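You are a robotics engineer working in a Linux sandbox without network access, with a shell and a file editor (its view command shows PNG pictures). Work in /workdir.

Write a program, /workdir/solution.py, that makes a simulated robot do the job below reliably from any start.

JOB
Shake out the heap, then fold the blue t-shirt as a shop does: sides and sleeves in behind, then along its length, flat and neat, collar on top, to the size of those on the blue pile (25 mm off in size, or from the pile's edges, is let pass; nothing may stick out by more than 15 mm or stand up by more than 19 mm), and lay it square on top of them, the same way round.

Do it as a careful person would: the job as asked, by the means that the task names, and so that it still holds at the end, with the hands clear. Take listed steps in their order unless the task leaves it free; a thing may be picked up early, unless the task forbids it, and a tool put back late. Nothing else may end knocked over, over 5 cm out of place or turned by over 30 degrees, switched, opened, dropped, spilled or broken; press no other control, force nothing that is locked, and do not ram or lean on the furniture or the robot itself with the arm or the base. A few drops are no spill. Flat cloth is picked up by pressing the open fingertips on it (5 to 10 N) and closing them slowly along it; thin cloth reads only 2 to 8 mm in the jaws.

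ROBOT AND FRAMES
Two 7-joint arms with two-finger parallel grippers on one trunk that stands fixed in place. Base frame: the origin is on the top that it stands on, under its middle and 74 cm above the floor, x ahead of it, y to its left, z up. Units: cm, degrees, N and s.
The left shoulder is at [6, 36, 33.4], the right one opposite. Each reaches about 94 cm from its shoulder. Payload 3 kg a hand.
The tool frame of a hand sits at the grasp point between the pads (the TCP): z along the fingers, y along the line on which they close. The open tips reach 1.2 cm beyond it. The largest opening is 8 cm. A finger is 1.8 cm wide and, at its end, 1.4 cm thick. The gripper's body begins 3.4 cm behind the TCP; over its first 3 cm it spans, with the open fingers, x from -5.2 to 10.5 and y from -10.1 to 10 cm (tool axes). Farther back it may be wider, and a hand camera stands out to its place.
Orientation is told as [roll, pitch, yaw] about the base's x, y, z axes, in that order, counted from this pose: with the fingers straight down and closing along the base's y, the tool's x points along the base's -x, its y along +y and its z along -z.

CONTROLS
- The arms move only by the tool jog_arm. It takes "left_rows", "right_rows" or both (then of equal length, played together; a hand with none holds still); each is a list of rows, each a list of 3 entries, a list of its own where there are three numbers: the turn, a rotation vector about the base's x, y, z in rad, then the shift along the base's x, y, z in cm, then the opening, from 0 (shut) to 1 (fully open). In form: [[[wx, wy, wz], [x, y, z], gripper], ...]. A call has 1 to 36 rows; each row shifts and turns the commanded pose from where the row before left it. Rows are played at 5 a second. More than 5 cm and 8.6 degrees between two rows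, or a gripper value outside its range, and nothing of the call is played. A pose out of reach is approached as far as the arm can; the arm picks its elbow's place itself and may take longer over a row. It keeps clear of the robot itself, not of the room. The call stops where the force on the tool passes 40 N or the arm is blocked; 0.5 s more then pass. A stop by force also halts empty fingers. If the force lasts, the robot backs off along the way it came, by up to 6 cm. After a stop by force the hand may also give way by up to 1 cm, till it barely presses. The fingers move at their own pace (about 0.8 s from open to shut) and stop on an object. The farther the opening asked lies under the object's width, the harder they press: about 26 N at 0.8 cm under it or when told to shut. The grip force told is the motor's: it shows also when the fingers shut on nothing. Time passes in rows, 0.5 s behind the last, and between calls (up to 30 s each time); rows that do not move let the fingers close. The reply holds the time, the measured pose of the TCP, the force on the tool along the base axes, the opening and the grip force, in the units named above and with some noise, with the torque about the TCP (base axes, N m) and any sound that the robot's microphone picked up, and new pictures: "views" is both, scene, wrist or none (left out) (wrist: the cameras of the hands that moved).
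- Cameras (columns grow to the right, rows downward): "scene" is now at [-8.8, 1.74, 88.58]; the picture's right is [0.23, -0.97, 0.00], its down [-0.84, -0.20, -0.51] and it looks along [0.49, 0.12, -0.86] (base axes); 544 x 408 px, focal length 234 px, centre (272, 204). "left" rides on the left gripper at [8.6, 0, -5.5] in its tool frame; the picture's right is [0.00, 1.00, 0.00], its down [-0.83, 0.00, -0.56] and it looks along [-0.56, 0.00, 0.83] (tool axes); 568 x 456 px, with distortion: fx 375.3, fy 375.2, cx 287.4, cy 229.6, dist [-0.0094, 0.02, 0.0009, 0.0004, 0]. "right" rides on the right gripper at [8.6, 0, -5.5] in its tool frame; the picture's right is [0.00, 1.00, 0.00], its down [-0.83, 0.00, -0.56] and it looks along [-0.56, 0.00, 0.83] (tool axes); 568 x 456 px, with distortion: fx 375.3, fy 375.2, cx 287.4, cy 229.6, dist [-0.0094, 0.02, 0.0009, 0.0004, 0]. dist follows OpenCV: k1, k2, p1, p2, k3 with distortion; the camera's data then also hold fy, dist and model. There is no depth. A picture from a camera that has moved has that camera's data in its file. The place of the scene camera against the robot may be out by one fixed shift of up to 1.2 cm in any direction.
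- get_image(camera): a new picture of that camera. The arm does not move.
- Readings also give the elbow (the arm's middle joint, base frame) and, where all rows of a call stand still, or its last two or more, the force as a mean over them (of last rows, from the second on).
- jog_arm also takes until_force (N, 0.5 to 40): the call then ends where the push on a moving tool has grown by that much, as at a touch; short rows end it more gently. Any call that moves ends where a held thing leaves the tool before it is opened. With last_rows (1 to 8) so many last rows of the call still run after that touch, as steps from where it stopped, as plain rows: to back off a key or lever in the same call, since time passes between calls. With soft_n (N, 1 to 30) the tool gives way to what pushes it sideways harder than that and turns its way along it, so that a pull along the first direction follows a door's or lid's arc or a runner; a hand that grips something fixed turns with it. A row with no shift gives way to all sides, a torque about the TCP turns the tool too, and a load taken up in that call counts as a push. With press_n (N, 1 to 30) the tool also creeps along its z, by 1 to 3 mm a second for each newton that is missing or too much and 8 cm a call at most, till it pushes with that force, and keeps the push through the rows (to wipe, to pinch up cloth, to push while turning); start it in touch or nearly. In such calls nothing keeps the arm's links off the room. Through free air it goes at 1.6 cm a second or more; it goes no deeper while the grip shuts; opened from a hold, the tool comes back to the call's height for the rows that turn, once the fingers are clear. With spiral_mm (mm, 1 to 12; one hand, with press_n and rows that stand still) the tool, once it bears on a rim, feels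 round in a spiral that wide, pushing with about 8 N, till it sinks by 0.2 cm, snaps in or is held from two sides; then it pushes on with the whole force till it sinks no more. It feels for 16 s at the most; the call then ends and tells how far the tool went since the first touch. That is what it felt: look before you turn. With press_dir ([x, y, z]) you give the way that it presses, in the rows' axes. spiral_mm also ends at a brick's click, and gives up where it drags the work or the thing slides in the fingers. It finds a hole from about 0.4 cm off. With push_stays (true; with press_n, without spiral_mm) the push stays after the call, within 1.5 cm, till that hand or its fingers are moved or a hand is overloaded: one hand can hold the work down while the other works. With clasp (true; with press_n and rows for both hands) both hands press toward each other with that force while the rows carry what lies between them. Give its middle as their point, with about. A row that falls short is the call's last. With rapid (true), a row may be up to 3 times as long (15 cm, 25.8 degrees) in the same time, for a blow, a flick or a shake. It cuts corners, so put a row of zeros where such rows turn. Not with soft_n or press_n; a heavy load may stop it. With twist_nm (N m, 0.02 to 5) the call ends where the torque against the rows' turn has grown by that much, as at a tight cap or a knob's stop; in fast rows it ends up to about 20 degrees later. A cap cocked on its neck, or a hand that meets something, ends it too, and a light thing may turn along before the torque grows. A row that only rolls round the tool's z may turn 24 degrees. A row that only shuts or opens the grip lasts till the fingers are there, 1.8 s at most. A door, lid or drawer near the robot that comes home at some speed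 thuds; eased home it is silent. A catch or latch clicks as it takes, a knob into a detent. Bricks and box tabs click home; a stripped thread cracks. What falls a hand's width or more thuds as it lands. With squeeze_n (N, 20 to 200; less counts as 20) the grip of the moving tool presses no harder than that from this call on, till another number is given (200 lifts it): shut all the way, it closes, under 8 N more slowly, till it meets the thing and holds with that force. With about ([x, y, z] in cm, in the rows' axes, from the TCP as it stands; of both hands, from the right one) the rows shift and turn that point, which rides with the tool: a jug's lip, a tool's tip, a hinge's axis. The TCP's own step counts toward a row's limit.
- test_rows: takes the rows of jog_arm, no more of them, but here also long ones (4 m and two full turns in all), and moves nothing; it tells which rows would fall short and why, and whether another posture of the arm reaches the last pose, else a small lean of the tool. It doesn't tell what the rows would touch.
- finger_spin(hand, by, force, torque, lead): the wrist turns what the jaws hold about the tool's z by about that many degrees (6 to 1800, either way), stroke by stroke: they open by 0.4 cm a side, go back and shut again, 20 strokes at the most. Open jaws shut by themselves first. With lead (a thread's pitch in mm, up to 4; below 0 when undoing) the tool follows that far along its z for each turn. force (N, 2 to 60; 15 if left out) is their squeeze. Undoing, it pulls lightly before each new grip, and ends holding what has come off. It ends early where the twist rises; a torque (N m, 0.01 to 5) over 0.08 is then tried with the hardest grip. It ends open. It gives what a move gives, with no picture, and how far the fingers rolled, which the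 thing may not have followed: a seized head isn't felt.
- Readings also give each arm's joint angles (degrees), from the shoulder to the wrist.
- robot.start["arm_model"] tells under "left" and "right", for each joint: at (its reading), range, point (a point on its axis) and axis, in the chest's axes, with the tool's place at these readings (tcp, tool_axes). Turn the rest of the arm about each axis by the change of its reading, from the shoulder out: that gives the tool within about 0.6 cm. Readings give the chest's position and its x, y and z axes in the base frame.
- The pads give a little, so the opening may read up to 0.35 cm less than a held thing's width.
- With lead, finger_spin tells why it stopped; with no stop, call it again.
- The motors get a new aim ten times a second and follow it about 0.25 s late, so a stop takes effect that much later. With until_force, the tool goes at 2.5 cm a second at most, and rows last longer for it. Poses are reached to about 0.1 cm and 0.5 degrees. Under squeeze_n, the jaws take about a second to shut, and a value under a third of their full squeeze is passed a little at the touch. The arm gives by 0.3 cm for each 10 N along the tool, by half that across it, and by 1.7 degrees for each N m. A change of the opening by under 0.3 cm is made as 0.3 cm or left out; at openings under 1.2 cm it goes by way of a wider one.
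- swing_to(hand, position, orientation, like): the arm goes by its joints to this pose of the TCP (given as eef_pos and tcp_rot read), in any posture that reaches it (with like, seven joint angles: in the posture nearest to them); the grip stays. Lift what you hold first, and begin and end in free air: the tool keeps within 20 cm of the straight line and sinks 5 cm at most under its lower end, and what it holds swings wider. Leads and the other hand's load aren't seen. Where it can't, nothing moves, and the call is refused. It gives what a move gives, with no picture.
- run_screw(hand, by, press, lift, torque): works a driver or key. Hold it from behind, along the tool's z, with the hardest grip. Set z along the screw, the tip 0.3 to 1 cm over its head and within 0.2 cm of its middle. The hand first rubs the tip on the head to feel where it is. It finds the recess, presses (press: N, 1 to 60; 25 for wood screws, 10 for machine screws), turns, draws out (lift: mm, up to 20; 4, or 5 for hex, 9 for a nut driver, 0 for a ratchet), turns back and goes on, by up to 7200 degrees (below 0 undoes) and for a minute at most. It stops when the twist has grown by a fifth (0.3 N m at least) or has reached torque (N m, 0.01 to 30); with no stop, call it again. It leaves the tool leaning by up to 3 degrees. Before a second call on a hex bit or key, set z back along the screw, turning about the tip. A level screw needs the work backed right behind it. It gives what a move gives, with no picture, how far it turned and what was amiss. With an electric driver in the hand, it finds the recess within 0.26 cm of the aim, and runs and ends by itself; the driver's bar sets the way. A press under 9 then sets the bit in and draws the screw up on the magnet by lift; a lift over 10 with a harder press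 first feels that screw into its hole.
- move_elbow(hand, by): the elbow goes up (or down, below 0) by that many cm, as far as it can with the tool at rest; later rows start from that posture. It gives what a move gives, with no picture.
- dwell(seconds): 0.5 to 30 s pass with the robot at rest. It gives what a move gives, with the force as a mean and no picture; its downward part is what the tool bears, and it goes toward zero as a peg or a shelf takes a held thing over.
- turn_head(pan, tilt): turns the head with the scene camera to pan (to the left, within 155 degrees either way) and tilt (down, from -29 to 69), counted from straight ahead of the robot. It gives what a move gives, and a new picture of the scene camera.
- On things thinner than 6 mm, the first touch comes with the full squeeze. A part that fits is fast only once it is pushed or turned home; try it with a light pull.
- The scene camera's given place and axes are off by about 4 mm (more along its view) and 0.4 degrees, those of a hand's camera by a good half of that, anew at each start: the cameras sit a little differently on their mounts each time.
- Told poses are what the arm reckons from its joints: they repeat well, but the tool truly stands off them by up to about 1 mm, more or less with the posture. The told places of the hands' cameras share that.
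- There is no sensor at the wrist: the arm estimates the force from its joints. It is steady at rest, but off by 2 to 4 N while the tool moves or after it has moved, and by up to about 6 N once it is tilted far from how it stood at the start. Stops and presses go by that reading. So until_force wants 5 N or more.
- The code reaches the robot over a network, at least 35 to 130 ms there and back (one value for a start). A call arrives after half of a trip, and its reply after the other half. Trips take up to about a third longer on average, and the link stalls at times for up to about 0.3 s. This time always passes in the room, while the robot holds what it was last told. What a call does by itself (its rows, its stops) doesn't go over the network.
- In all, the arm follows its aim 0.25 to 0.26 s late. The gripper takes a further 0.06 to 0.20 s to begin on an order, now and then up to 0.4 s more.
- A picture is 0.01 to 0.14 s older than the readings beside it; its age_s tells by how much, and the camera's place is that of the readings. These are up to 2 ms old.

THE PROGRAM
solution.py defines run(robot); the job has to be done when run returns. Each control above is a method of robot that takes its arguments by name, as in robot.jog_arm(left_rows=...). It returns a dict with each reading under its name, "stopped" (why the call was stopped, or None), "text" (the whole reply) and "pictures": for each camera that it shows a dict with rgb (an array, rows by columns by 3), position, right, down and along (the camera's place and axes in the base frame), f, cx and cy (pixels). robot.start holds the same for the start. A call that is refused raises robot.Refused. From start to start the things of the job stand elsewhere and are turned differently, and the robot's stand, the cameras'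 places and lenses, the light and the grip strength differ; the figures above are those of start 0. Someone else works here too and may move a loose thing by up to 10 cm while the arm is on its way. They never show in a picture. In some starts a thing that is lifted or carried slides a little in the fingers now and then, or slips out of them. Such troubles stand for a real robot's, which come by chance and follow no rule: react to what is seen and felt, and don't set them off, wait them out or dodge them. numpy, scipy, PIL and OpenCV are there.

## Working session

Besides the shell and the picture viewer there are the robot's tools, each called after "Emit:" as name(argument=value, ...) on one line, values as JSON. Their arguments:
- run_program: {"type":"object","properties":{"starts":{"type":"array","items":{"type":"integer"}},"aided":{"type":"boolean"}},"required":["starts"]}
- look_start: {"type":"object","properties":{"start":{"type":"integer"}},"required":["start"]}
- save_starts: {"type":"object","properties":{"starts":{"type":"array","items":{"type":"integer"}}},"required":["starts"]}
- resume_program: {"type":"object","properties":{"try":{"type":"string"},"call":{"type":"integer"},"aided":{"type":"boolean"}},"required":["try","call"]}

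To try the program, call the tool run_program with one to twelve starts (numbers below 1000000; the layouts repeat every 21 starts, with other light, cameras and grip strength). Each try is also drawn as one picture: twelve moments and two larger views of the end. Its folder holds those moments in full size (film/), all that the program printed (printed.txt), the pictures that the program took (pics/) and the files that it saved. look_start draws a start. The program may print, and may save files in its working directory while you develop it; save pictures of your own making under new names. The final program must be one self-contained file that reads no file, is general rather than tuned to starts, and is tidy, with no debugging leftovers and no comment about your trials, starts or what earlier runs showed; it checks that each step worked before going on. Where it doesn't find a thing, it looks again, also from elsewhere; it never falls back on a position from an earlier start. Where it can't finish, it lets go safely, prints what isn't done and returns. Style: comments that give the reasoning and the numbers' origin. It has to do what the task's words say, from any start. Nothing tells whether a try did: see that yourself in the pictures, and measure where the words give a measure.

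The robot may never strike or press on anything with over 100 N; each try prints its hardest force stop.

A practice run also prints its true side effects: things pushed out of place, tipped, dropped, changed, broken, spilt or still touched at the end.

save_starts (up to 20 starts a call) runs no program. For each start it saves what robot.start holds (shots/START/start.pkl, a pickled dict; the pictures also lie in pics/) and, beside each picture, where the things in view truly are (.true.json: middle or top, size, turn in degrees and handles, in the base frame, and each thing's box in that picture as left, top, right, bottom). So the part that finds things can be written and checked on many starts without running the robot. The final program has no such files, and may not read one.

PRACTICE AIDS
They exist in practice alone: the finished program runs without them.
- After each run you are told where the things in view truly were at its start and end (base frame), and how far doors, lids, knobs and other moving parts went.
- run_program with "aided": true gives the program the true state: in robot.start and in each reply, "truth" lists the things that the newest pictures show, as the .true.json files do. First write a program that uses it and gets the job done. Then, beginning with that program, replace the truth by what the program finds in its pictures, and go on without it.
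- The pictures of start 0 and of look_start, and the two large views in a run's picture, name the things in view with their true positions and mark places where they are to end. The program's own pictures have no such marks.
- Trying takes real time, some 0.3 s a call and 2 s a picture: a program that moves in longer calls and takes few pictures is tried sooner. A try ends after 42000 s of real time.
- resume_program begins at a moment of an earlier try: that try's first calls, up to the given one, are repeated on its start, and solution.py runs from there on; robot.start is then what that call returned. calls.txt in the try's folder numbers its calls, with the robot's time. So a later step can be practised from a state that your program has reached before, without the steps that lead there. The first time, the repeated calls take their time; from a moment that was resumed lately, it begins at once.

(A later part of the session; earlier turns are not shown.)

```bash
cd /workdir; wc -l src/*.py; cat src/a_robot.py
```

```text
  376 src/a_robot.py
  112 src/b_see.py
  230 src/c_pile.py
  499 src/d_cloth.py
   17 src/pushtest.py
   90 src/shim.py
 1324 total
"""Shake out a t-shirt, fold it as a shop does and lay it on the pile.

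1. Shake out: the hands pass the shirt from corner to corner, shaking it each time, till they
   hold it by one side (sleeve in the right hand, hem in the left) with the print toward the robot.
2. Sides in: it is laid face up, lifted by the line on which that side folds, and laid again in
   an S, which puts both sides and sleeves behind. That leaves a strip across the table.
3. Along its length: the strip is lifted by its middle and the hem half drawn under the collar half.
4. Onto the pile: a folded shirt keeps its shape only while two hands draw it over a surface, and
   the right hand cannot do that where the pile stands. So the pile is slid on its board to the
   shirt, the shirt is drawn up onto it, and the pile is slid back to its place.
Each step is checked in a picture; a poor result is shaken out and folded again.

Units are cm, degrees and N, in the base frame.
"""
import cv2
import numpy as np
from scipy import ndimage as ndi
from scipy.spatial.transform import Rotation

HANDS = ('left', 'right')
SIDE = {'left': 1, 'right': -1}
OTHER = {'left': 'right', 'right': 'left'}
FAST = dict(rapid=True, step=9, turn=16)  # for empty hands: about 60 % of the longest rapid row


class Failed(Exception):
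    """A step did not leave what the next one needs."""


def both(f):
    return {h: f(h) for h in HANDS}


# ---------------------------------------------------------------- geometry

DOWN = np.diag([-1., 1., -1.])  # the tool's axes at roll, pitch and yaw 0


def unit(angle):
    return np.array([np.cos(np.radians(angle)), np.sin(np.radians(angle))])


def heading(d):
    return np.degrees(np.arctan2(d[1], d[0]))


def nearest_angle(angle, wanted, period):
    return (angle - wanted + period / 2) % period - period / 2 + wanted


def rotation(vector):
    return cv2.Rodrigues(np.asarray(vector, float))[0]


def rotation_vector(R):
    return cv2.Rodrigues(R)[0].ravel()


def tool(yaw, lean_x=0, lean_y=0):
    """Tool axes: fingers down and turned by yaw, then leant so that they point toward +x and +y."""
    return rotation(np.radians([lean_y, -lean_x, 0])) @ rotation([0, 0, np.radians(yaw)]) @ DOWN


def tool_angles(R):
    """The arguments of tool() that give R."""
    lean = unit(heading(R[:, 2])) * np.degrees(np.arccos(np.clip(-R[2, 2], -1, 1)))
    return np.r_[-heading((tool(0, *lean).T @ R)[:, 0]), lean]


def across(hand, lean_x=0, lean_in=0):
    """Fingers that close along x, across an edge stretched between the hands; camera outward."""
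    return tool(-SIDE[hand] * 90, lean_x, -SIDE[hand] * lean_in)


class Rect:
    """A rectangle on the table. u runs from its collar end to its other end, v to the left of u."""

    def __init__(self, centre, angle, length=0.0, width=0.0):
        self.centre, self.angle = np.array(centre, float), angle
        self.length, self.width = length, width
        self.u, self.v = unit(angle), unit(angle + 90)

    @staticmethod
    def around(points, angle):
        """The smallest one round the points, with u within 45 degrees of that angle."""
        axes = Rect((0, 0), nearest_angle(cv2.minAreaRect(points.astype(np.float32))[2], angle, 90))
        q = axes.local(points)
        return Rect(axes.at(*(q.min(0) + q.max(0)) / 2), axes.angle, *np.ptp(q, axis=0))

    def at(self, along, aside):
        return self.centre + self.u * along + self.v * aside

    def local(self, points):
        return (points - self.centre) @ np.c_[self.u, self.v]

    def outside(self, points):
        """How far each point lies beyond the edges (below 0: inside)."""
        return (np.abs(self.local(points)) - [self.length / 2, self.width / 2]).max(-1)

    def moved(self, centre, angle):
        return Rect(centre, angle, self.length, self.width)


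# ---------------------------------------------------------------- the arms

class Arm:
    """An arm's kinematics. The robot does not keep its elbows off the walls, so each path is
    followed on this model before it is played."""

    UPPER, FORE = 32.7, 39.3  # shoulder to elbow and elbow to wrist, as arm_model has them
    HAND, OFFSET = 21.0, 8.8  # the wrist lies this far behind the TCP and beside the tool's axis

    def __init__(self, start, hand):
        model, chest = start['arm_model'][hand], np.array(start['chest position'])
        self.side = SIDE[hand]
        self.at, self.range = np.array(model['at']), np.array(model['range'])
        self.points = np.array(model['point']) + chest
        self.axes = np.array(model['axis']) / np.linalg.norm(model['axis'], axis=1)[:, None]
        self.tcp, self.tool = np.array(model['tcp']) + chest, np.array(model['tool_axes']).T
        self.shoulder = self.points[1]

    def forward(self, q):
        """TCP, tool axes, and the joints' points and axes at these joint angles."""
        R, t, points, axes = np.eye(3), np.zeros(3), np.empty((7, 3)), np.empty((7, 3))
        for i, angle in enumerate(np.radians(q - self.at)):
            points[i], axes[i] = R @ self.points[i] + t, R @ self.axes[i]
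            turn = rotation(axes[i] * angle)
            R, t = turn @ R, turn @ (t - points[i]) + points[i]
        return R @ self.tcp + t, R @ self.tool, points, axes

    def step(self, q, p, R, swivel=0.0):
        """A damped least-squares step toward a pose, swinging the elbow by swivel on the way.
        Gives the new angles, and the joints' points and the pose's error before the step."""
        tcp, axes_now, points, axes = self.forward(q)
        error = np.r_[(p - tcp) / 100, 0.3 * rotation_vector(R @ axes_now.T)]  # 1 rad counts as 0.3 m
        r = (tcp - points) / 100
        speed = axes[:, [1, 2, 0]] * r[:, [2, 0, 1]] - axes[:, [2, 0, 1]] * r[:, [1, 2, 0]]
        J = np.vstack([speed.T, 0.3 * axes.T])
        d = J.T @ np.linalg.solve(J @ J.T + (1e-4 + error @ error / 2) * np.eye(6), error)
        if swivel:
            free = np.linalg.svd(J)[2][-1]
            elbow = np.cross(axes[:3], points[3] - points[:3]).T @ free[:3]
            sense = np.sign(elbow @ np.cross(points[4] - points[0], points[3] - points[0]))
            d += free * np.radians(swivel) * sense
        d *= min(1, 0.3 / (np.abs(d).max() + 1e-9))
        return np.clip(q + np.degrees(d), *self.range.T), points, 100 * np.linalg.norm(error)

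    @staticmethod
    def swivel(points):
        """The elbow's angle from the top of its circle round the line from shoulder to wrist."""
        line = (points[4] - points[0]) / np.linalg.norm(points[4] - points[0])
        level, elbow = np.cross([0, 0, 1], line), points[3] - points[0]
        return np.degrees(np.arctan2(elbow @ level, elbow @ np.cross(line, level)))

    def room(self, q, points, walls_only=False):
        """What is left, in cm, before the elbow or wrist meets the wall behind, the wall on the
        right or the head's post (the links' thickness is allowed for); also, scaled to match,
        before a joint's limit, a low elbow, or a twisted upper arm that stands nearly upright,
        from where the shoulder may spin round."""
        elbow = points[3]
        walls = min(elbow[0] + 11, elbow[1] + 40, points[4:, 1].min() + 46, np.hypot(*elbow[:2]) - 18)
        if walls_only:
            return walls
        joints = np.minimum(q - self.range[:, 0], self.range[:, 1] - q).min()
        return min(walls, (joints - 2) / 2, (60 - abs(self.swivel(points))) / 5, (40 + abs(q[1]) - abs(q[2])) / 5)

    def follow(self, q, poses, walls_only=False):
        """How many of the poses the arm passes with room to spare, and the least room on the way."""
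        least = 99
        needed = min(-2 if walls_only else 0, self.room(q, self.forward(q)[2], walls_only) - 0.3)
        for n, (p, R, _) in enumerate(poses):
            for _ in range(4):
                q, points, error = self.step(q, p, R)
            room = self.room(q, points, walls_only)
            if room < needed or (error > 1.5 and not walls_only):
                return n, least
            least = min(least, room)
        return len(poses), least

    def rise(self, reach):
        """The upper arm's angle over the level (rad), elbow up, with the wrist at shoulder + reach."""
        d = np.linalg.norm(reach, axis=-1)
        cosine = (self.UPPER ** 2 + d * d - self.FORE ** 2) / (2 * self.UPPER * d)
        return np.arcsin(reach[..., 2] / d) + np.arccos(np.clip(cosine, -1, 1))

    def postures(self, q):
        """Other joint angles for the same pose: elbow up, then swung ever farther to each side."""
        p, R, points, _ = self.forward(q)
        reach = points[4] - points[0]
        upright = q
        for roll in (0, 60, -60):
            # The elbow sits 14.6 degrees off the upper arm's axis.
            k = [-self.side * heading(reach), 90 - 14.6 - np.degrees(self.rise(reach)), 0, q[3], 0, 60, q[6] + roll]
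            k = np.clip(k, *self.range.T)
            for _ in range(25):
                k, _, error = self.step(k, p, R)
            if error < 0.05:
                upright = k
                break
        for steps in (0, 2, -2, 4, -4, 6, -6):
            k = upright
            for swivel in [8 * np.sign(steps)] * abs(steps) + [0] * 3:
                k = self.step(k, p, R, swivel)[0]
            yield k

    def eased(self, p, R, axis=None, roomy=False):
        """R, leant (about axis, or toward the shoulder) by the least that keeps the wrist 27 to
        67 cm from the shoulder, where the arm is neither folded up nor stretched out, and the
        elbow off the walls. Roomy: a little more, where that takes the wrist out to 31 cm."""
        level = np.r_[unit(heading(p - self.shoulder) - 90), 0]
        axis = level if axis is None else axis
        leans, z = np.radians(np.arange(-70, 71, 2.0))[:, None], R[:, 2]
        z = z * np.cos(leans) + np.cross(axis, z) * np.sin(leans) + axis * (axis @ z) * (1 - np.cos(leans))
        beside = np.cross(level, z)
        beside /= np.linalg.norm(beside, axis=1)[:, None]
        reach = p - self.HAND * z - self.OFFSET * beside - self.shoulder
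        d = np.linalg.norm(reach, axis=1)
        outward = reach[:, :2] / np.linalg.norm(reach[:, :2], axis=1)[:, None]
        elbow = self.shoulder[:2] + self.UPPER * np.cos(self.rise(reach))[:, None] * outward
        lack = np.maximum.reduce([d - 67, 27 - d, -8 - elbow[:, 0], -41 - elbow[:, 1], 0 * d])
        lack += 0.05 * roomy * np.maximum(31 - d, 0)
        return rotation(axis * leans[np.argmin(lack + 0.5 * np.abs(leans[:, 0])), 0]) @ R

    def wound(self, p, yaw):
        """That yaw, give or take full turns, as the last joint's range allows it at p. The range's
        middle is 45 degrees off the line from the shoulder."""
        return nearest_angle(yaw, heading(p - self.shoulder) - 45 * self.side, 360)


class Bot:
    """The robot, moved along waypoints (position, tool axes, opening; None keeps what is),
    and what it knows of the job."""

    def __init__(self, robot):
        self.robot, self.state = robot, robot.start
        self.arm = both(lambda h: Arm(robot.start, h))
        self.grip = both(lambda h: 1.0)
        self.pile = None  # where the pile is
        self.outline = None  # points round it, in its own axes
        self.home = None  # where it belongs, while it is away from there
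        self.flaws = None  # on the last attempt: what is amiss, in place of starting over

    def call(self, name, **arguments):
        try:
            self.state = getattr(self.robot, name)(**arguments)
        except self.robot.Refused as why:
            raise Failed(f'{name} was refused: {why}')
        return self.state

    def pos(self, hand):
        return np.array(self.state[hand + '_eef_pos'], float)

    def rot(self, hand):
        return Rotation.from_euler('xyz', self.state[hand + '_tcp_rot'], degrees=True).as_matrix() @ DOWN

    def joints(self, hand):
        return np.array(self.state[hand + '_joint angles'], float)

    def holds(self, hand):
        """Cloth reads 2 mm or more in the jaws, nothing reads about 0."""
        return self.grip[hand] == 0 and self.state[hand + '_opening'] > 0.12

    def check_hold(self, hands=HANDS):
        for h in hands:
            if not self.holds(h):
                raise Failed(f'the {h} hand has no cloth')

    def require(self, ok, flaw):
        if not ok and self.flaws is None:
            raise Failed(flaw)
        if not ok:
            self.flaws.append(flaw)

    def path(self, ways, step=4.8, turn=8.4, ease=True):
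        """The waypoints cut into rows' poses, equally many for each hand. With ease, the tool
        may lean where the arm needs it."""
        poses = {h: [] for h in ways}
        now = {h: (self.pos(h), self.rot(h), self.grip[h]) for h in ways}
        for waypoints in zip(*ways.values()):
            goal, angles, swing, rows = {}, {}, {}, 1
            for h, waypoint in zip(ways, waypoints):
                arm = self.arm[h]
                p, R, grip = (old if new is None else new for new, old in zip(waypoint, now[h]))
                p = np.array(p, float)
                R = arm.eased(p, R) if ease and waypoint[1] is not None else R
                goal[h], angles[h] = (p, R, grip), tool_angles(now[h][1])
                swing[h] = tool_angles(R) - angles[h]
                swing[h][0] = nearest_angle(swing[h][0], 0, 360)
                if abs(swing[h][0]) > 90:  # a big turn goes the way round that the wrist can
                    swing[h][0] = arm.wound(p, angles[h][0] + swing[h][0]) - arm.wound(now[h][0], angles[h][0])
                rows = max(rows, np.linalg.norm(p - now[h][0]) / step, 1.04 * np.linalg.norm(swing[h]) / turn)
            for t in np.linspace(0, 1, int(np.ceil(rows)) + 1)[1:]:
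                for h in ways:
                    p, R = now[h][0] + (goal[h][0] - now[h][0]) * t, tool(*(angles[h] + swing[h] * t))
                    poses[h].append((p, self.arm[h].eased(p, R) if ease and t < 1 else R, goal[h][2]))
            now = goal
        return poses

    def posture(self, hand, poses, spare=0):
        """Give the arm the posture in which it gets farthest along the poses, and tell how many
        of them to play next. The posture is changed only well above the table."""
        arm, q = self.arm[hand], self.joints(hand)
        n, room = arm.follow(q, poses)
        high, empty = self.pos(hand)[2] > 12, self.grip[hand] > 0
        twisted = empty and (abs(q[2]) > 45 or abs(arm.swivel(arm.forward(q)[2])) > 30)
        if high and (n < len(poses) or twisted or (spare and room < spare)):
            best, score = q, n + min(room, 3) / 10 - 0.5 * twisted
            for k in arm.postures(q):
                strays = np.linalg.norm(arm.forward((q + k) / 2)[0] - self.pos(hand))
                if arm.room(k, arm.forward(k)[2]) < 0 or (strays > 4 and not empty):
                    continue
                passed, room = arm.follow(k, poses)
                if passed + min(room, 3) / 10 > score + 0.05 and (passed == len(poses) or n < 4):
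                    best, score = k, passed + min(room, 3) / 10
                if score >= len(poses) + 0.25:
                    break
            if best is not q and self.swing(hand, self.state, best):
                n = arm.follow(self.joints(hand), poses)[0]
        if n < len(poses) and (n < 4 or not high):  # the robot copes with its own limits
            n = arm.follow(self.joints(hand), poses, walls_only=True)[0]
        return n if n == len(poses) else max(n - 1, min(n, 1))

    def swing(self, hand, readings, joints):
        try:
            self.call('swing_to', hand=hand, position=list(readings[hand + '_eef_pos']),
                      orientation=list(readings[hand + '_tcp_rot']), like=[float(a) for a in joints])
        except Failed:
            return False
        return True

    def prepare(self, ease=True, **ways):
        """Choose the postures now for a path on which they cannot be changed."""
        for hand, poses in self.path(ways, ease=ease).items():
            self.posture(hand, poses, spare=1.0)

    def move(self, left=None, right=None, step=4.8, turn=8.4, ease=True, views='none', touch=False,
             exact=True, **options):
        """Go along the waypoints, by at most step and turn a row. Tells whether the move was
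        stopped, which is a failure unless a touch was expected."""
        ways = {h: w if isinstance(w, list) else [w] for h, w in zip(HANDS, (left, right)) if w is not None}
        poses = self.path(ways, step, turn, ease)
        goal = {h: poses[h][-1][0] for h in ways}
        longest = np.array([0.149, 4.99]) * (3 if options.get('rapid') else 1)  # a row's limits
        while True:
            n = min(36, *(self.posture(h, poses[h]) for h in ways))
            if n == 0:
                raise Failed('there is no room for the arm')
            rows = {h + '_rows': [] for h in ways}
            for h in ways:
                p, R = self.pos(h), self.rot(h)
                for to_p, to_R, self.grip[h] in poses[h][:n]:
                    w, d = (v * min(1, most / (np.linalg.norm(v) + 1e-9))
                            for v, most in zip((rotation_vector(to_R @ R.T), to_p - p), longest))
                    rows[h + '_rows'].append([w.tolist(), d.tolist(), float(self.grip[h])])
                    p, R = p + d, rotation(w) @ R
                poses[h] = poses[h][n:]
            done = not any(poses.values())
            stopped = self.call('jog_arm', views=views if done or touch else 'none', **rows, **options)['stopped']
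            if stopped and touch:
                return True
            if stopped:
                self.check_hold([h for h in ways if self.grip[h] == 0])
                raise Failed(stopped)
            if done:
                break
        if exact and any(np.linalg.norm(self.pos(h) - goal[h]) > 3 for h in ways):
            raise Failed('a hand did not get where it was sent')
        return False

    def jog(self, hands, shifts, **options):
        """The same plain rows for each of these hands, with the fingers shut."""
        self.grip.update({h: 0.0 for h in hands})
        rows = [[[0, 0, 0], [0, 0, z], 0] for z in shifts]
        return self.call('jog_arm', **{h + '_rows': rows for h in hands}, **options)
```

```bash
cd /workdir; cat src/b_see.py
```

```text
# ---------------------------------------------------------------- seeing

CELL = 0.25  # of the map into which pictures are laid; about two pixels of a hand's camera
MAP = np.stack(np.meshgrid(np.arange(70, -10, -CELL), np.arange(100, -55, -CELL), indexing='ij'), -1)
PILE_TOP = 4.7  # a board of 0.8 and two folded shirts of about 2
STACK_TOP = 6.5  # where the outline is widest once the third shirt lies on them
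ASIDE = ([50, -38, 26], across('right', -10), 1)  # the right hand, out of the left camera's view


def seen_at(picture, mask, points):
    """The picture's mask at the places where these points show in it."""
    d = points - np.asarray(picture['position'])
    depth = np.maximum(d @ picture['along'], 1e-3)
    x, y = d @ picture['right'] / depth, d @ picture['down'] / depth
    if 'dist' in picture:
        k1, k2, p1, p2, k3 = picture['dist']
        r2 = np.minimum(x * x + y * y, 2.0)
        gain = 1 + k1 * r2 + k2 * r2 ** 2 + k3 * r2 ** 3
        x, y = (x * gain + 2 * p1 * x * y + p2 * (r2 + 2 * x * x),
                y * gain + p1 * (r2 + 2 * y * y) + 2 * p2 * x * y)
    column = picture['cx'] + picture['f'] * x
    row = picture['cy'] + picture.get('fy', picture['f']) * y
    return cv2.remap(*(a.astype(np.float32) for a in (mask, column, row)), cv2.INTER_LINEAR) > 0.5


def cloth_and_ink(picture, points):
    """Which points show blue cloth, and which of them show its print. Blueness is a ratio of
    colours, which shade does not change, taken against the picture's least blue parts, which
    takes out the camera's colour cast; the cloth lies about 0.6 above them."""
    log = np.log(cv2.GaussianBlur(picture['rgb'].astype(np.float32), (0, 0), 0.8) + 8)
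    blueness = log[..., 2] - (log[..., 0] + log[..., 1]) / 2
    blue = blueness > np.median(blueness[blueness < np.percentile(blueness, 5) + 0.35]) + 0.3
    cloth = seen_at(picture, ndi.binary_fill_holes(ndi.binary_closing(blue, iterations=2) | blue), points)
    return cloth, ndi.binary_erosion(cloth, iterations=4) & ~seen_at(picture, blue, points)


def pieces(mask, least):
    """The mask's connected parts of more than so many cells, largest first."""
    labels, count = ndi.label(mask)
    sizes = np.bincount(labels.ravel(), minlength=count + 1)
    return [labels == k for k in 1 + np.argsort(-sizes[1:]) if sizes[k] > least]


class View:
    """A picture laid onto the level plane at height z, as seen from above."""

    def __init__(self, picture, z):
        self.camera, self.z = np.asarray(picture['position']), z
        self.cloth, self.ink = cloth_and_ink(picture, np.dstack([MAP, np.full(MAP.shape[:2], z)]))

    def things(self, pile=None):
        """The blue things of over 30 square cm, apart from what the pile covers."""
        cloth = self.cloth
        for z in (0, PILE_TOP) if pile else ():
            scale = (self.camera[2] - z) / (self.camera[2] - self.z)
            cloth = cloth & (pile.outside(self.camera[:2] + (MAP - self.camera[:2]) * scale) > 2)
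        return pieces(ndi.binary_opening(cloth, iterations=2), 30 / CELL ** 2)

    def shirt(self, pile):
        """The loose shirt's points, and those of each line of its print (the lines run along x)."""
        things = self.things(pile)
        if not things:
            raise Failed('the shirt is not in view')
        ink = self.ink & things[0]
        lines = [MAP[line & ink] for line in pieces(ndi.binary_dilation(ink, np.ones((7, 1))), 40)]
        return MAP[things[0]], [line for line in lines if len(line) > 15]


def look(bot, at, z):
    """Look straight down on a place with the left hand's camera, which is set 34 degrees off the
    fingers. They hide the far side, so the hand stands a little beyond the place."""
    bot.move(left=([at[0] + 9, at[1], 45], tool(0, -34), 1), right=ASIDE, views='wrist', exact=False, **FAST)
    return View(bot.state['pictures']['left'], z)


def survey(bot, z):
    """Look down from high enough to see all 68 cm of the shirt lying across the table."""
    bot.move(left=[([48, 20, 30], across('left', -10), 1), ([43, 0, 51], tool(-3, -28, -7), 1)],
             right=[([50, -33, 22], *ASIDE[1:]), ASIDE], views='wrist', **FAST)
    return View(bot.state['pictures']['left'], z)


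def corner(points, toward):
    """Where to pinch the corner that reaches farthest that way, and the way it points.
    2.2 cm in from the tip leaves room for the cloth to slide a little in the fingers."""
    tip = points[np.argmax(points @ toward)]
    way = heading(tip - points[np.linalg.norm(points - tip, axis=1) < 6.5].mean(0))
    return tip - 2.2 * unit(way), way


def extent(points, axis, value):
    """The least and the greatest other coordinate of the points that have this one."""
    line = points[np.abs(points[:, axis] - value) < 0.6, 1 - axis]
    if not len(line):
        raise Failed('the shirt does not lie as it should')
    return np.array([line.min(), line.max()])


def hanging_outline(bot):
    """From the scene picture, at each hundredth of the way from the left hand to the right: how
    far below the hands the cloth ends. Also the share of it that shows print."""
    left, right = bot.pos('left'), bot.pos('right')
    drop = np.arange(0, 80, 0.5)[:, None]
    points = left + (right - left) * np.linspace(0, 1, 101)[None, :, None] - drop[..., None] * [0, 0, 1]
    cloth, ink = cloth_and_ink(bot.state['pictures']['scene'], points)
    parts = pieces(cloth & (points[..., 2] > -3), 100)
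    if not parts:
        raise Failed('nothing is seen hanging from the hands')
    cloth = parts[0]
    return np.where(cloth, drop, 0).max(0), ink[cloth].mean()
```

```bash
cd /workdir; sed -n 1,420p src/d_cloth.py
```

```text
# ---------------------------------------------------------------- handling cloth

def pinch(bot, targets, opening, roomy=False):
    """Press the open fingertips on the cloth and close them; targets is {hand: (TCP, tool axes)}.
    The tips reach 1.2 cm past the TCP and the arm gives 0.3 cm for 10 N, so a TCP at 1.2 to 1.6,
    by the cloth's thickness, presses with 5 to 10 N."""
    poses = {}
    for h, (p, R) in targets.items():
        # Lean only about the closing line, so that both fingers touch, and keep their edges' height.
        R = bot.arm[h].eased(np.add(p, [0, 0, 3]), R, axis=R[:, 1], roomy=roomy)
        poses[h] = np.add(p, [0, 0, 1.2 * (-R[2, 2] - 1) + 0.9 * abs(R[2, 0])]), R
    bot.move(**{h: (p + [0, 0, 7], R, opening) for h, (p, R) in poses.items()}, **FAST)
    # Slowly over the last 2 cm, or the touch is a blow; then shut by 1 cm a row, sinking a trace.
    steps = [(z, opening) for z in (2, 1.2, 0.7, 0.35, 0.1, 0, 0)]
    steps += [(-0.01 * k, g) for k, g in enumerate(np.arange(opening - 0.12, 0.15, -0.12), 1)]
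    steps.append((steps[-1][0], 0))
    if bot.move(**{h: [(p + [0, 0, z], R, g) for z, g in steps] for h, (p, R) in poses.items()}, ease=False, touch=True):
        bot.jog(poses, [0.1, 0])  # too much cloth under the tips: ease off, and shut


def pinch_corner(bot, hand, p, R):
    pinch(bot, {hand: (p, R)}, 1.0, roomy=True)
    bot.check_hold([hand])


def pinch_through(bot, targets, opening, least, inward):
    """Pinch with both hands. A hand that reads less than it should has caught only the upper
    layers: it tries again with a wider bite, shifted by inward. Gives how often each did."""
    shifts = both(lambda h: 0)
    for _ in range(3):
        pinch(bot, targets, opening)
        bot.jog(targets, [0.8, 0, 0, 0])  # the reading settles only once the tips are off the table
        targets = {h: (np.add(p, inward[h]), R) for h, (p, R) in targets.items()
                   if bot.state[h + '_opening'] < least[h]}
        if not targets or max(shifts.values()) == 2:
            break
        bot.move(**{h: [(None, None, opening), (None, None, opening)] for h in targets})
        shifts.update({h: shifts[h] + 1 for h in targets})
        opening = min(opening + 0.22, 1)
    bot.check_hold()
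    return shifts


def shake(bot, hands, views='none'):
    bot.jog(hands, [-11, 0, 11, 0] * 2, rapid=True, views=views)
    bot.check_hold(hands)


def widen(bot, span, **options):
    """Draw the hands apart along y to that span, or till the cloth is taut; gives the span reached.
    8 N is twice the error of the force reading, and stretches the knit by about 4 cm."""
    more = (span - bot.pos('left')[1] + bot.pos('right')[1]) / 2
    bot.move(**both(lambda h: (bot.pos(h) + [0, SIDE[h] * more, 0], None, 0)),
             step=0.5, ease=False, touch=True, until_force=8, **options)
    bot.check_hold()
    return bot.pos('left')[1] - bot.pos('right')[1]


def release(bot, opening, *shifts):
    """Open no wider than needed and leave by these shifts, so as not to disturb the cloth."""
    at = both(bot.pos)
    bot.move(**both(lambda h: [(None, None, opening)] + [(at[h] + s, None, opening) for s in shifts]), ease=False)


def withdraw(bot):
    """After a failure: set down what is held, and take the arms up to where they began."""
    start, at = bot.robot.start, both(bot.pos)
    back = max(0, np.mean([at[h][0] for h in HANDS]) - 40)  # so that nothing falls over the far edge
    down = {h: ([at[h][0] - back, at[h][1], min(at[h][2], 20)], bot.rot(h), 0) for h in HANDS if bot.holds(h)}
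    for step in (lambda h: down.get(h, (None, None, None)),
                 lambda h: (None, None, 1),
                 lambda h: ([*bot.pos(h)[:2], max(bot.pos(h)[2], 22)], bot.rot(h), 1)):
        try:
            bot.move(**both(step), touch=True)
        except Failed:
            continue
    waiting = [h for h in HANDS if not bot.swing(h, start, start[h + '_joint angles'])]
    for h in waiting:  # the other arm may have been in its way
        bot.swing(h, start, start[h + '_joint angles'])


# ---------------------------------------------------------------- shaking out

SIDE_SPAN = 54.6  # hem corner to sleeve corner along one side, just taut, with the lead below
LONG_SPAN = 77.0  # draws the diagonal taut, which is the longest way across the shirt
LEAD = 10.0  # the sleeve's corner stands out this far past the side seam, so it is held higher


def pick_up(bot):
    """Take the loose shirt by the tip that lies farthest from its middle. Gives the hand."""
    for elsewhere in (None, (39, 35), (30, -15)):
        things = (look(bot, elsewhere, 1.0) if elsewhere else survey(bot, 1.0)).things(bot.pile)
        if things and things[0].sum() * CELL ** 2 > 250:  # even a tight heap covers more
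            break
    else:
        raise Failed('the shirt was not found')
    points = MAP[things[0]]
    middle = points.mean(0)
    points = points[(points[:, 0] > 18) & (points[:, 0] < 56) & (np.abs(points[:, 1] + 2) < 38)]  # in reach
    if not len(points):
        raise Failed('the shirt lies out of reach')
    spot, way = corner(points, points[np.argmax(np.linalg.norm(points - middle, axis=1))] - middle)
    hand = 'right' if spot[1] < 23 else 'left'
    R = tool(nearest_angle(way + 90, -45 * SIDE[hand], 180))
    parked = {'left': ([47, 42, 40], across('left'), 1), 'right': ASIDE}
    bot.move(**{**parked, hand: ([40, 12 * SIDE[hand], 28], R, 1)}, **FAST)
    bot.move(**{hand: ([*spot, 20], R, 1)}, **FAST)
    pinch_corner(bot, hand, [*spot, 1.45], R)
    return hand


def take_lowest(bot, hand):
    """Shake the shirt from one hand and trail it over the table. The tip that hung lowest is a
    corner, and the other hand takes it."""
    s, other, p = SIDE[hand], OTHER[hand], bot.pos(hand)
    middle = 0 if hand == 'right' else -10  # keeps the shirt off the pile
    bot.move(**{hand: [([max(p[0], 36), 0.7 * p[1], max(p[2], 35)], None, 0),
                       ([46, middle - 10 * s, 80], across(hand, 10, 65), 0)],
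                other: [(None, None, 1), ([47, -33 * s, 36], across(other), 1)]}, **FAST)
    shake(bot, [hand])
    bot.move(**{hand: ([46, middle + 38 * s, 40], across(hand, -10, 10), 0),
                other: ([46, middle - 18 * s, 30], across(other, 0, -10), 1)}, views='wrist')
    bot.check_hold([hand])
    points = View(bot.state['pictures'][other], 0.5).shirt(bot.pile)[0]
    spot, way = corner(points, [-0.1, -s])
    pinch_corner(bot, other, [*spot, 1.3], tool(nearest_angle(way, 90 * s, 180)))


def hold_up(bot):
    """Stretch the shirt between the hands, shake it, and tell from its outline how it is held.
    Gives that, and how far below the hands the corner hangs that is to be taken next."""
    def hands(span, lead=0, middle=0):
        return both(lambda h: ([47, middle + SIDE[h] * span / 2, 60 + lead * (h == 'right')], across(h, -12, 20), 0))

    apart = np.linalg.norm(bot.pos('left') - bot.pos('right'))
    bot.move(**hands(np.clip(apart - 1, 26, 50)), rapid=True, step=7, turn=14)
    span = widen(bot, LONG_SPAN)
    long = span > 63  # a side is taut at 60 or less, the two sleeves at 66 or more
    bot.move(**(hands(span - 3) if long else hands(min(span - 2, SIDE_SPAN), LEAD, -3)))
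    shake(bot, HANDS, views='scene')
    depth, ink = hanging_outline(bot)
    lowest = depth.max()

    def at(percent, within=4):
        return np.median(depth[percent - within:percent + within + 1])

    if lowest < 24:  # even folded in half, the shirt would hang lower
        return 'tangled', lowest
    if long and min(at(25), at(75)) > 43:  # between the sleeves hangs the body's whole length
        return 'sleeves', at(50, 20)
    if long and lowest > 35 and min(at(10), at(90)) < 20:  # beside a hem corner hangs only a thin wedge
        return 'diagonal' if at(36, 3) > at(64, 3) else 'mirrored', lowest
    # Under a side hangs the body's width of 48, then the other sleeve, then the shoulders.
    if not long and span > 49 and 30 < at(37, 12) < 51 and lowest > 55 and depth.argmax() > 55 and at(90) > 40:
        return 'side, front' if ink > 0.008 else 'side, back', at(30, 10)  # the print is 3 to 6 % of the front
    return 'other', lowest


def change_corner(bot, hand, toward, depth):
    """Trail the shirt's lower edge onto the table, so that it points toward the robot or away from
    it. While the other hand keeps the shirt up, this one lets go and takes the corner that reaches
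    farthest that way."""
    s, y = SIDE[hand], both(lambda h: bot.pos(h)[1] - SIDE[h])
    if toward[0] < 0:
        x = 25 if hand == 'right' else 29  # the lowest point touches down here, still within reach
        stations = [(x, depth + 4, -42), (x + 3, depth - 3, -42), (50, max(depth + x - 49, 6), -15)]
        eye, yaw = ([36, 6 * s + 11 * toward[1], 32], tool(-80 * s, -20, 14 * s), 1), -45 * s
    else:
        stations = [(47, depth + 4, -12), (44, depth - 3, -15), (28, max(depth - 19, 20), -42)]
        eye, yaw = ([49, 0, 32], tool(-80 * s, 0, 14 * s), 1), -120 * s
    bot.move(**both(lambda h: [([x, y[h], z], across(h, lean, 10), 0) for x, z, lean in stations]))
    bot.check_hold([OTHER[hand]])
    bot.move(**{hand: [(None, None, 1), (bot.pos(hand) + [0, 0, 8], None, 1), eye]}, views='wrist', **FAST)
    points = View(bot.state['pictures'][hand], 0.5).shirt(bot.pile)[0]
    points = points[s * (points[:, 1] - y[OTHER[hand]]) > 12]  # what rises to the other hand is no corner
    if not len(points):
        raise Failed('no corner lies on the table')
    spot, way = corner(points, toward)
    pinch_corner(bot, hand, [*spot, 1.3], tool(nearest_angle(way, yaw, 90)))


# For each hold: the hand that changes, and the direction that singles out its next corner. The way
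# leads from the mirrored diagonal to both sleeves, on to a diagonal, and on to a side. From a side
# that shows the back, the other hem corner gives the other diagonal. Under a diagonal the sleeve hangs
# behind the hem; trailed toward the robot it would be drawn out from under it, and twist the shirt.
NEXT = {'mirrored': ('right', (-1, -0.6)), 'sleeves': ('left', (-1, 1)),
        'diagonal': ('right', (1, 0.35)), 'side, back': ('left', (-1, 1))}


def shake_out(bot):
    """Work from whatever the hands hold to the side hold with the print toward the robot."""
    took, mishaps = [], 0  # the hands in the order in which they took hold
    if all(bot.holds(h) for h in HANDS):  # a grip left from a failed fold is not at a corner
        bot.move(left=(None, None, 1))
    for _ in range(20):
        try:
            holding = [h for h in HANDS if bot.holds(h)]
            if not holding:
                took.append(pick_up(bot))
            elif len(holding) == 1:
                took.append(OTHER[holding[0]])
                take_lowest(bot, holding[0])
            else:
                hold, depth = hold_up(bot)
                if hold == 'side, front' and len(set(took)) == 2:
                    return
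                if hold == 'tangled':  # the hand that has more layers lets go
                    bot.move(**{max(HANDS, key=lambda h: bot.state[h + '_opening']): (None, None, 1)})
                    continue
                hand, toward = NEXT.get(hold, (None, None))
                if hand is None or took[-2:] == [hand, hand]:  # the older grip may be a poor one
                    hand = OTHER[took[-1]]
                    toward = (-1, 0.6 * SIDE[hand])
                took.append(hand)
                change_corner(bot, hand, toward, depth)
            mishaps = 0
        except Failed as why:
            print('Taking hold again:', why)
            mishaps += 1
            if mishaps > 1:
                withdraw(bot)
    raise Failed('the shirt could not be shaken out')


# ---------------------------------------------------------------- folding

FAR_EDGE = 53.5  # of the folded shirt; the table ends at 57


def lay_face_up(bot):
    """Let the lower part sink onto the table near the robot, and draw the held side out from there.
    That lays the far half flat, which is where the fold line is."""
    y, lead, end = both(lambda h: bot.pos(h)[1]), {'left': 0, 'right': LEAD}, {'left': 53, 'right': 58}
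    bot.move(**both(lambda h: [([25, y[h], 57 + lead[h]], across(h, -40, 10), 0),
                               ([25, y[h], 32 + lead[h]], across(h, -42, 5), 0),
                               ([25 + lead[h] / 2, y[h], 25 + lead[h] / 2], across(h, -42, 5), 0),
                               ([end[h] - 8, y[h], 10], across(h, -30), 0),
                               ([end[h], y[h] - 0.6 * SIDE[h], 3], across(h, -25), 0)]))  # slack, or it snaps back
    bot.check_hold()
    release(bot, 0.5, [2, 0, 3], [3, 0, 12])


def fold_line(bot):
    """The ends of the line on which the far side folds. The body is 48 wide and the pile 28, so at
    the hem the line runs 9.7 inside the side seam. The shoulder has no such edge and lies askew:
    there the line passes 22.3 from the sleeve's outer corner, along the shoulder's outline."""
    points, lines = survey(bot, 0.3).shirt(bot.pile)
    if not lines:
        raise Failed('the print does not face up')
    hem = points[points[:, 0] > 38, 1].max(initial=-99)
    seam = np.median([extent(points, 1, hem - d)[1] for d in range(5, 18)])
    cuff = points[np.argmax(points @ [1, -0.3])]
    ring = points[np.abs(np.linalg.norm(points - cuff, axis=1) - 22.3) < 0.3]
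    bot.require(seam > 49 and cuff[0] > 53 and cuff[1] < hem - 42, 'the side was not laid flat')
    return {'left': np.array([seam - 9.7, extent(points, 0, seam - 9.7)[1]]), 'right': ring[ring[:, 1].argmin()]}


def flare(bot):
    """How far the strip's near edge stands out from a straight line, as the head sees it."""
    points = View(bot.state['pictures']['scene'], 1.0).shirt(bot.pile)[0]
    return np.median([extent(points, 1, y)[0] for y in range(-30, 0, 2)]) - points[points[:, 1] > -30, 0].min()


def fold_sides(bot):
    """Lift the shirt by the fold line: the far side and sleeve drop behind. Lower it toward the
    robot till just the folded width still hangs, so that the near side and sleeve lie face down,
    and lay the front over them."""
    opening = 0.58  # gathers 4.6 cm: enough to hold both layers, little enough for a sharp fold
    ends = fold_line(bot)
    # At the hem, the back may end short of the front. Both together read 3 mm or more, one 2.5.
    spots = {'left': [*ends['left'] - [0, 3], 1.2], 'right': [*ends['right'] + [0, 1.6], 1.3]}
    bot.move(**both(lambda h: ([*spots[h][:2], 22], across(h), opening)), **FAST)
    shifts = pinch_through(bot, both(lambda h: (spots[h], across(h))), opening, {'left': 0.27, 'right': 0.13},
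                           both(lambda h: (0, -1.5 * SIDE[h], 0)))

    # The near fold's bend takes up 0.8 of the way out, and the fold's top is inside the jaws.
    near, hanging = FAR_EDGE - bot.pile.width - 0.8, bot.pile.width + 0.4

    def way(span, *stations):
        return both(lambda h: [([x, -7 + SIDE[h] * span / 2, z - dip * (h == 'left')], across(h, lean), 0)
                               for x, z, lean, dip in stations])

    # The hem hangs 10 less than the sleeve. Its hand dips early, so that it too trails the right way.
    def lay(dip):
        return [(near + 15, hanging + 16, -20, 8.5 + dip), (near + 1.5, hanging + 4.5, -35, dip),
                (near - 2, hanging, -40, 0), (near + 4, hanging - 6, -40, 0),
                (near + hanging - 6, 6, -30, 0), (near + hanging, 2.4, -30, 0)]

    top = (near + 23, 52, -5, 0)
    bot.move(**way(np.linalg.norm(bot.pos('left') - bot.pos('right')), (42, 25, -10, 0), top))
    bot.prepare(**way(60, top, *lay(0)))
    span = widen(bot, 63.4 - 1.5 * sum(shifts.values()), views='scene')  # the line's 68, less the ends beyond the pinches
    # The hem hangs straight down, by 38, only if its back was caught along with its front.
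    bot.require(np.median(hanging_outline(bot)[0][2:7]) > 30, 'the hem was not caught by both layers')
    for dip in (0, 1.5, 3):
        if dip:
            bot.move(**way(span - 0.7, (near + 21, 25, -15, 0), top))
            shake(bot, HANDS)
        bot.move(**way(span - 0.7 - dip / 4, *lay(dip)), views='scene')
        bot.check_hold()
        if flare(bot) < 1.3:
            break
    release(bot, 0.35, [2.5, 0, 0.3], [5, 0, 1.5], [5, 0, 12])


def see_strip(bot):
    """Check the strip. Gives the half that is to lie on top, as a rectangle as wide as the strip
    is at the fold, and where the print begins in it."""
    points, lines = survey(bot, 1.0).shirt(bot.pile)
    pile = bot.pile
    ys = np.arange(points[:, 1].min() + 8, points[:, 1].max() - 3)
    if len(ys) < 40 or not lines:
        raise Failed('the sides were not folded in')
    slope, x = np.polyfit(ys, [extent(points, 1, y).mean() for y in ys], 1)
    axis = Rect((x, 0), heading((slope, 1)))
    points, ink = axis.local(points), axis.local(np.vstack(lines))
    collar, hem = points[:, 0].min(), points[:, 0].max()
    length = pile.length - 0.9  # the fold's bend adds the rest
    widths = [np.ptp(extent(points, 0, collar + d)) for d in np.arange(8, length)]
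    bot.require(abs(np.median(widths) - pile.width) < 2.3, 'the shirt is not as wide as the pile')
    bot.require(np.abs(points[:, 1]).max() < np.median(widths) / 2 + 2, 'a corner sticks out at the side')
    bot.require(62 < hem - collar < 2 * length + 2, 'the shirt does not lie at its full length')
    bot.require(abs(ink[:, 1].min() + ink[:, 1].max()) / 2 < 3, 'the print is not in the middle')
    edges = extent(points, 0, collar + length)
    top = Rect(axis.at(collar + length / 2, edges.mean()), axis.angle, length, np.ptp(edges))
    return top, print_start(ink) - [collar + length / 2, edges.mean()]


def print_start(ink):
    """The middle of the print's upper edge, in the axes that its points are given in."""
    return np.array([np.percentile(ink[:, 0], 1), np.mean(np.percentile(ink[:, 1], [1, 99]))])


def by_the_sides(rect, width, near, shifts=None):
    """Poses for holding a folded shirt of that width by its two sides, at a place along the
    rectangle: 1.6 cm inside the near side, and 2.2 inside the far one, whose lower layers end
    sooner. The hands lean apart to make room for their bodies, and both cameras face away from
    the robot."""
    def pose(hand, along, z, lean=0, stretch=0):
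        side, inside = (1, 1.6) if hand == near else (-1, 2.2)
        apart = 5 if hand == near else 20 if hand == 'right' else 12
        return (np.r_[rect.at(along, side * ((width + stretch) / 2 - inside)), z] + (shifts[hand] if shifts else 0),
                tool(rect.angle + 90, *(lean * rect.u - side * apart * rect.v)), 0)
    return pose


def take_by_the_sides(bot, pose, along, z, opening):
    """Here the shirt is four to six layers thick, which read 5.5 mm or more. Gives by how much
    each hand had to move inward to get them."""
    bot.move(**both(lambda h: (pose(h, along, 24)[0] + [0, 14 * SIDE[h], 0], pose(h, along, 24)[1], opening)), **FAST)
    bot.move(**both(lambda h: (*pose(h, along, 16)[:2], opening)), **FAST)
    inward = both(lambda h: 0.035 * (pose(OTHER[h], along, z)[0] - pose(h, along, z)[0]))  # 0.8 cm
    shifts = pinch_through(bot, both(lambda h: pose(h, along, z)[:2]), opening, both(lambda h: 0.53), inward)
    return both(lambda h: shifts[h] * inward[h])


def leave_by_the_sides(bot, way):
    bot.check_hold()
    try:
        release(bot, 0.5, [0, 0, 0], [*way, 4], [*way, 9])
        bot.move(**both(lambda h: (bot.pos(h) + [0, 14 * SIDE[h], 9], None, 1)), **FAST)
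        bot.move(left=([48, 30, 40], tool(-30, -10), 1), right=ASIDE, **FAST)
    except Failed:  # the arms were in each other's way; the shirt is none the worse for it
        withdraw(bot)


def fold_length(bot, top):
    """Lift the strip by the fold and carry that over the collar, which draws the hem half in.
    Coming back on an arc about the collar lays the upper half flat over it. The hem half is left
    doubled; it straightens when the shirt is drawn onto the pile."""
    fold = top.length / 2
    shifts = take_by_the_sides(bot, by_the_sides(top, top.width, 'left'), fold, 1.4, 0.85)  # a wide bite
    pose = by_the_sides(top, top.width, 'left', shifts)
    bot.move(**both(lambda h: [pose(h, fold, 6, 0, 0.6), pose(h, fold - 22, 24, -30 * (h == 'left'), 1)]))
    bot.check_hold()
    bot.move(**both(lambda h: [pose(h, fold - back, z, -15, 1) for back, z in ((14, 24), (5.5, 14), (-1, 3))]))
    leave_by_the_sides(bot, top.u)


def see_packet(bot, top):
    """Check the folded shirt on the table. Gives its fold, as a rectangle of no length."""
    points = look(bot, top.centre + [0, 14], 2.0).shirt(bot.pile)[0]
    packet = Rect.around(points, top.angle)
    bot.require(abs(packet.length - top.length) < 4 and packet.width < bot.pile.width + 3,
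                'the shirt did not fold cleanly along its length')
    points = top.local(points)
    sides = np.median([extent(points, 0, points[:, 0].max() - d) for d in (4, 5, 6, 7)], axis=0)
    ends = [np.median([extent(points, 1, side + s * d)[1] for d in (2, 3, 4)]) for side, s in zip(sides, (1, -1))]
    skew = np.degrees(np.arctan2(ends[0] - ends[1], np.ptp(sides) - 6))
    return Rect(top.at(np.mean(ends), sides.mean()), top.angle + skew, 0, np.ptp(sides))


def draw_onto_pile(bot, fold):
    """Take the folded shirt by its fold and draw it up the pile's collar end and along the pile.
    Held 24 cm up, the hem half hangs straight, and the last 10 cm of both halves still keep to
    the surface, whose drag pulls the layers straight."""
    opening, pile = 0.65, bot.pile
    bite = 0.4 - 4 * opening  # one finger comes down just on the fold
    shifts = take_by_the_sides(bot, by_the_sides(fold, fold.width, 'right'), bite, 1.6, opening)
    start, over = (by_the_sides(rect, fold.width, 'right', shifts) for rect in (fold, pile))
    bot.move(**both(lambda h: [start(h, bite + 1, 6, 0, 0.6), over(h, -22, 24, 0, 1)]))
    bot.check_hold()
    end = pile.length / 2 - 3.2  # the fold unfurls this far ahead of the fingers
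    stations = ((-3, 24, 0), (7.5, 17, 5), (end, PILE_TOP + 3, 15))
    bot.move(**both(lambda h: [over(h, *station, 1) for station in stations]), step=3)
    leave_by_the_sides(bot, pile.u)


def press_fold(bot, back):
    """Pat the fold down with the open fingertips."""
    pile = bot.pile
    for aside in (-2.4, 2.4):
        spot, R = pile.at(pile.length / 2 - back, aside), tool(pile.angle - 180)
        R = bot.arm['left'].eased(np.r_[spot, 8], R, axis=R[:, 1])
        bot.move(left=([*spot, PILE_TOP + 8], R, 1), ease=False, **FAST)
        bot.move(left=([*spot, PILE_TOP + 5], R, 1), ease=False)
        bot.move(left=([*spot, PILE_TOP + 1.5], R, 1), ease=False, step=0.5, touch=True, until_force=12)
        bot.move(left=([*spot, PILE_TOP + 8], R, 1), ease=False)
```

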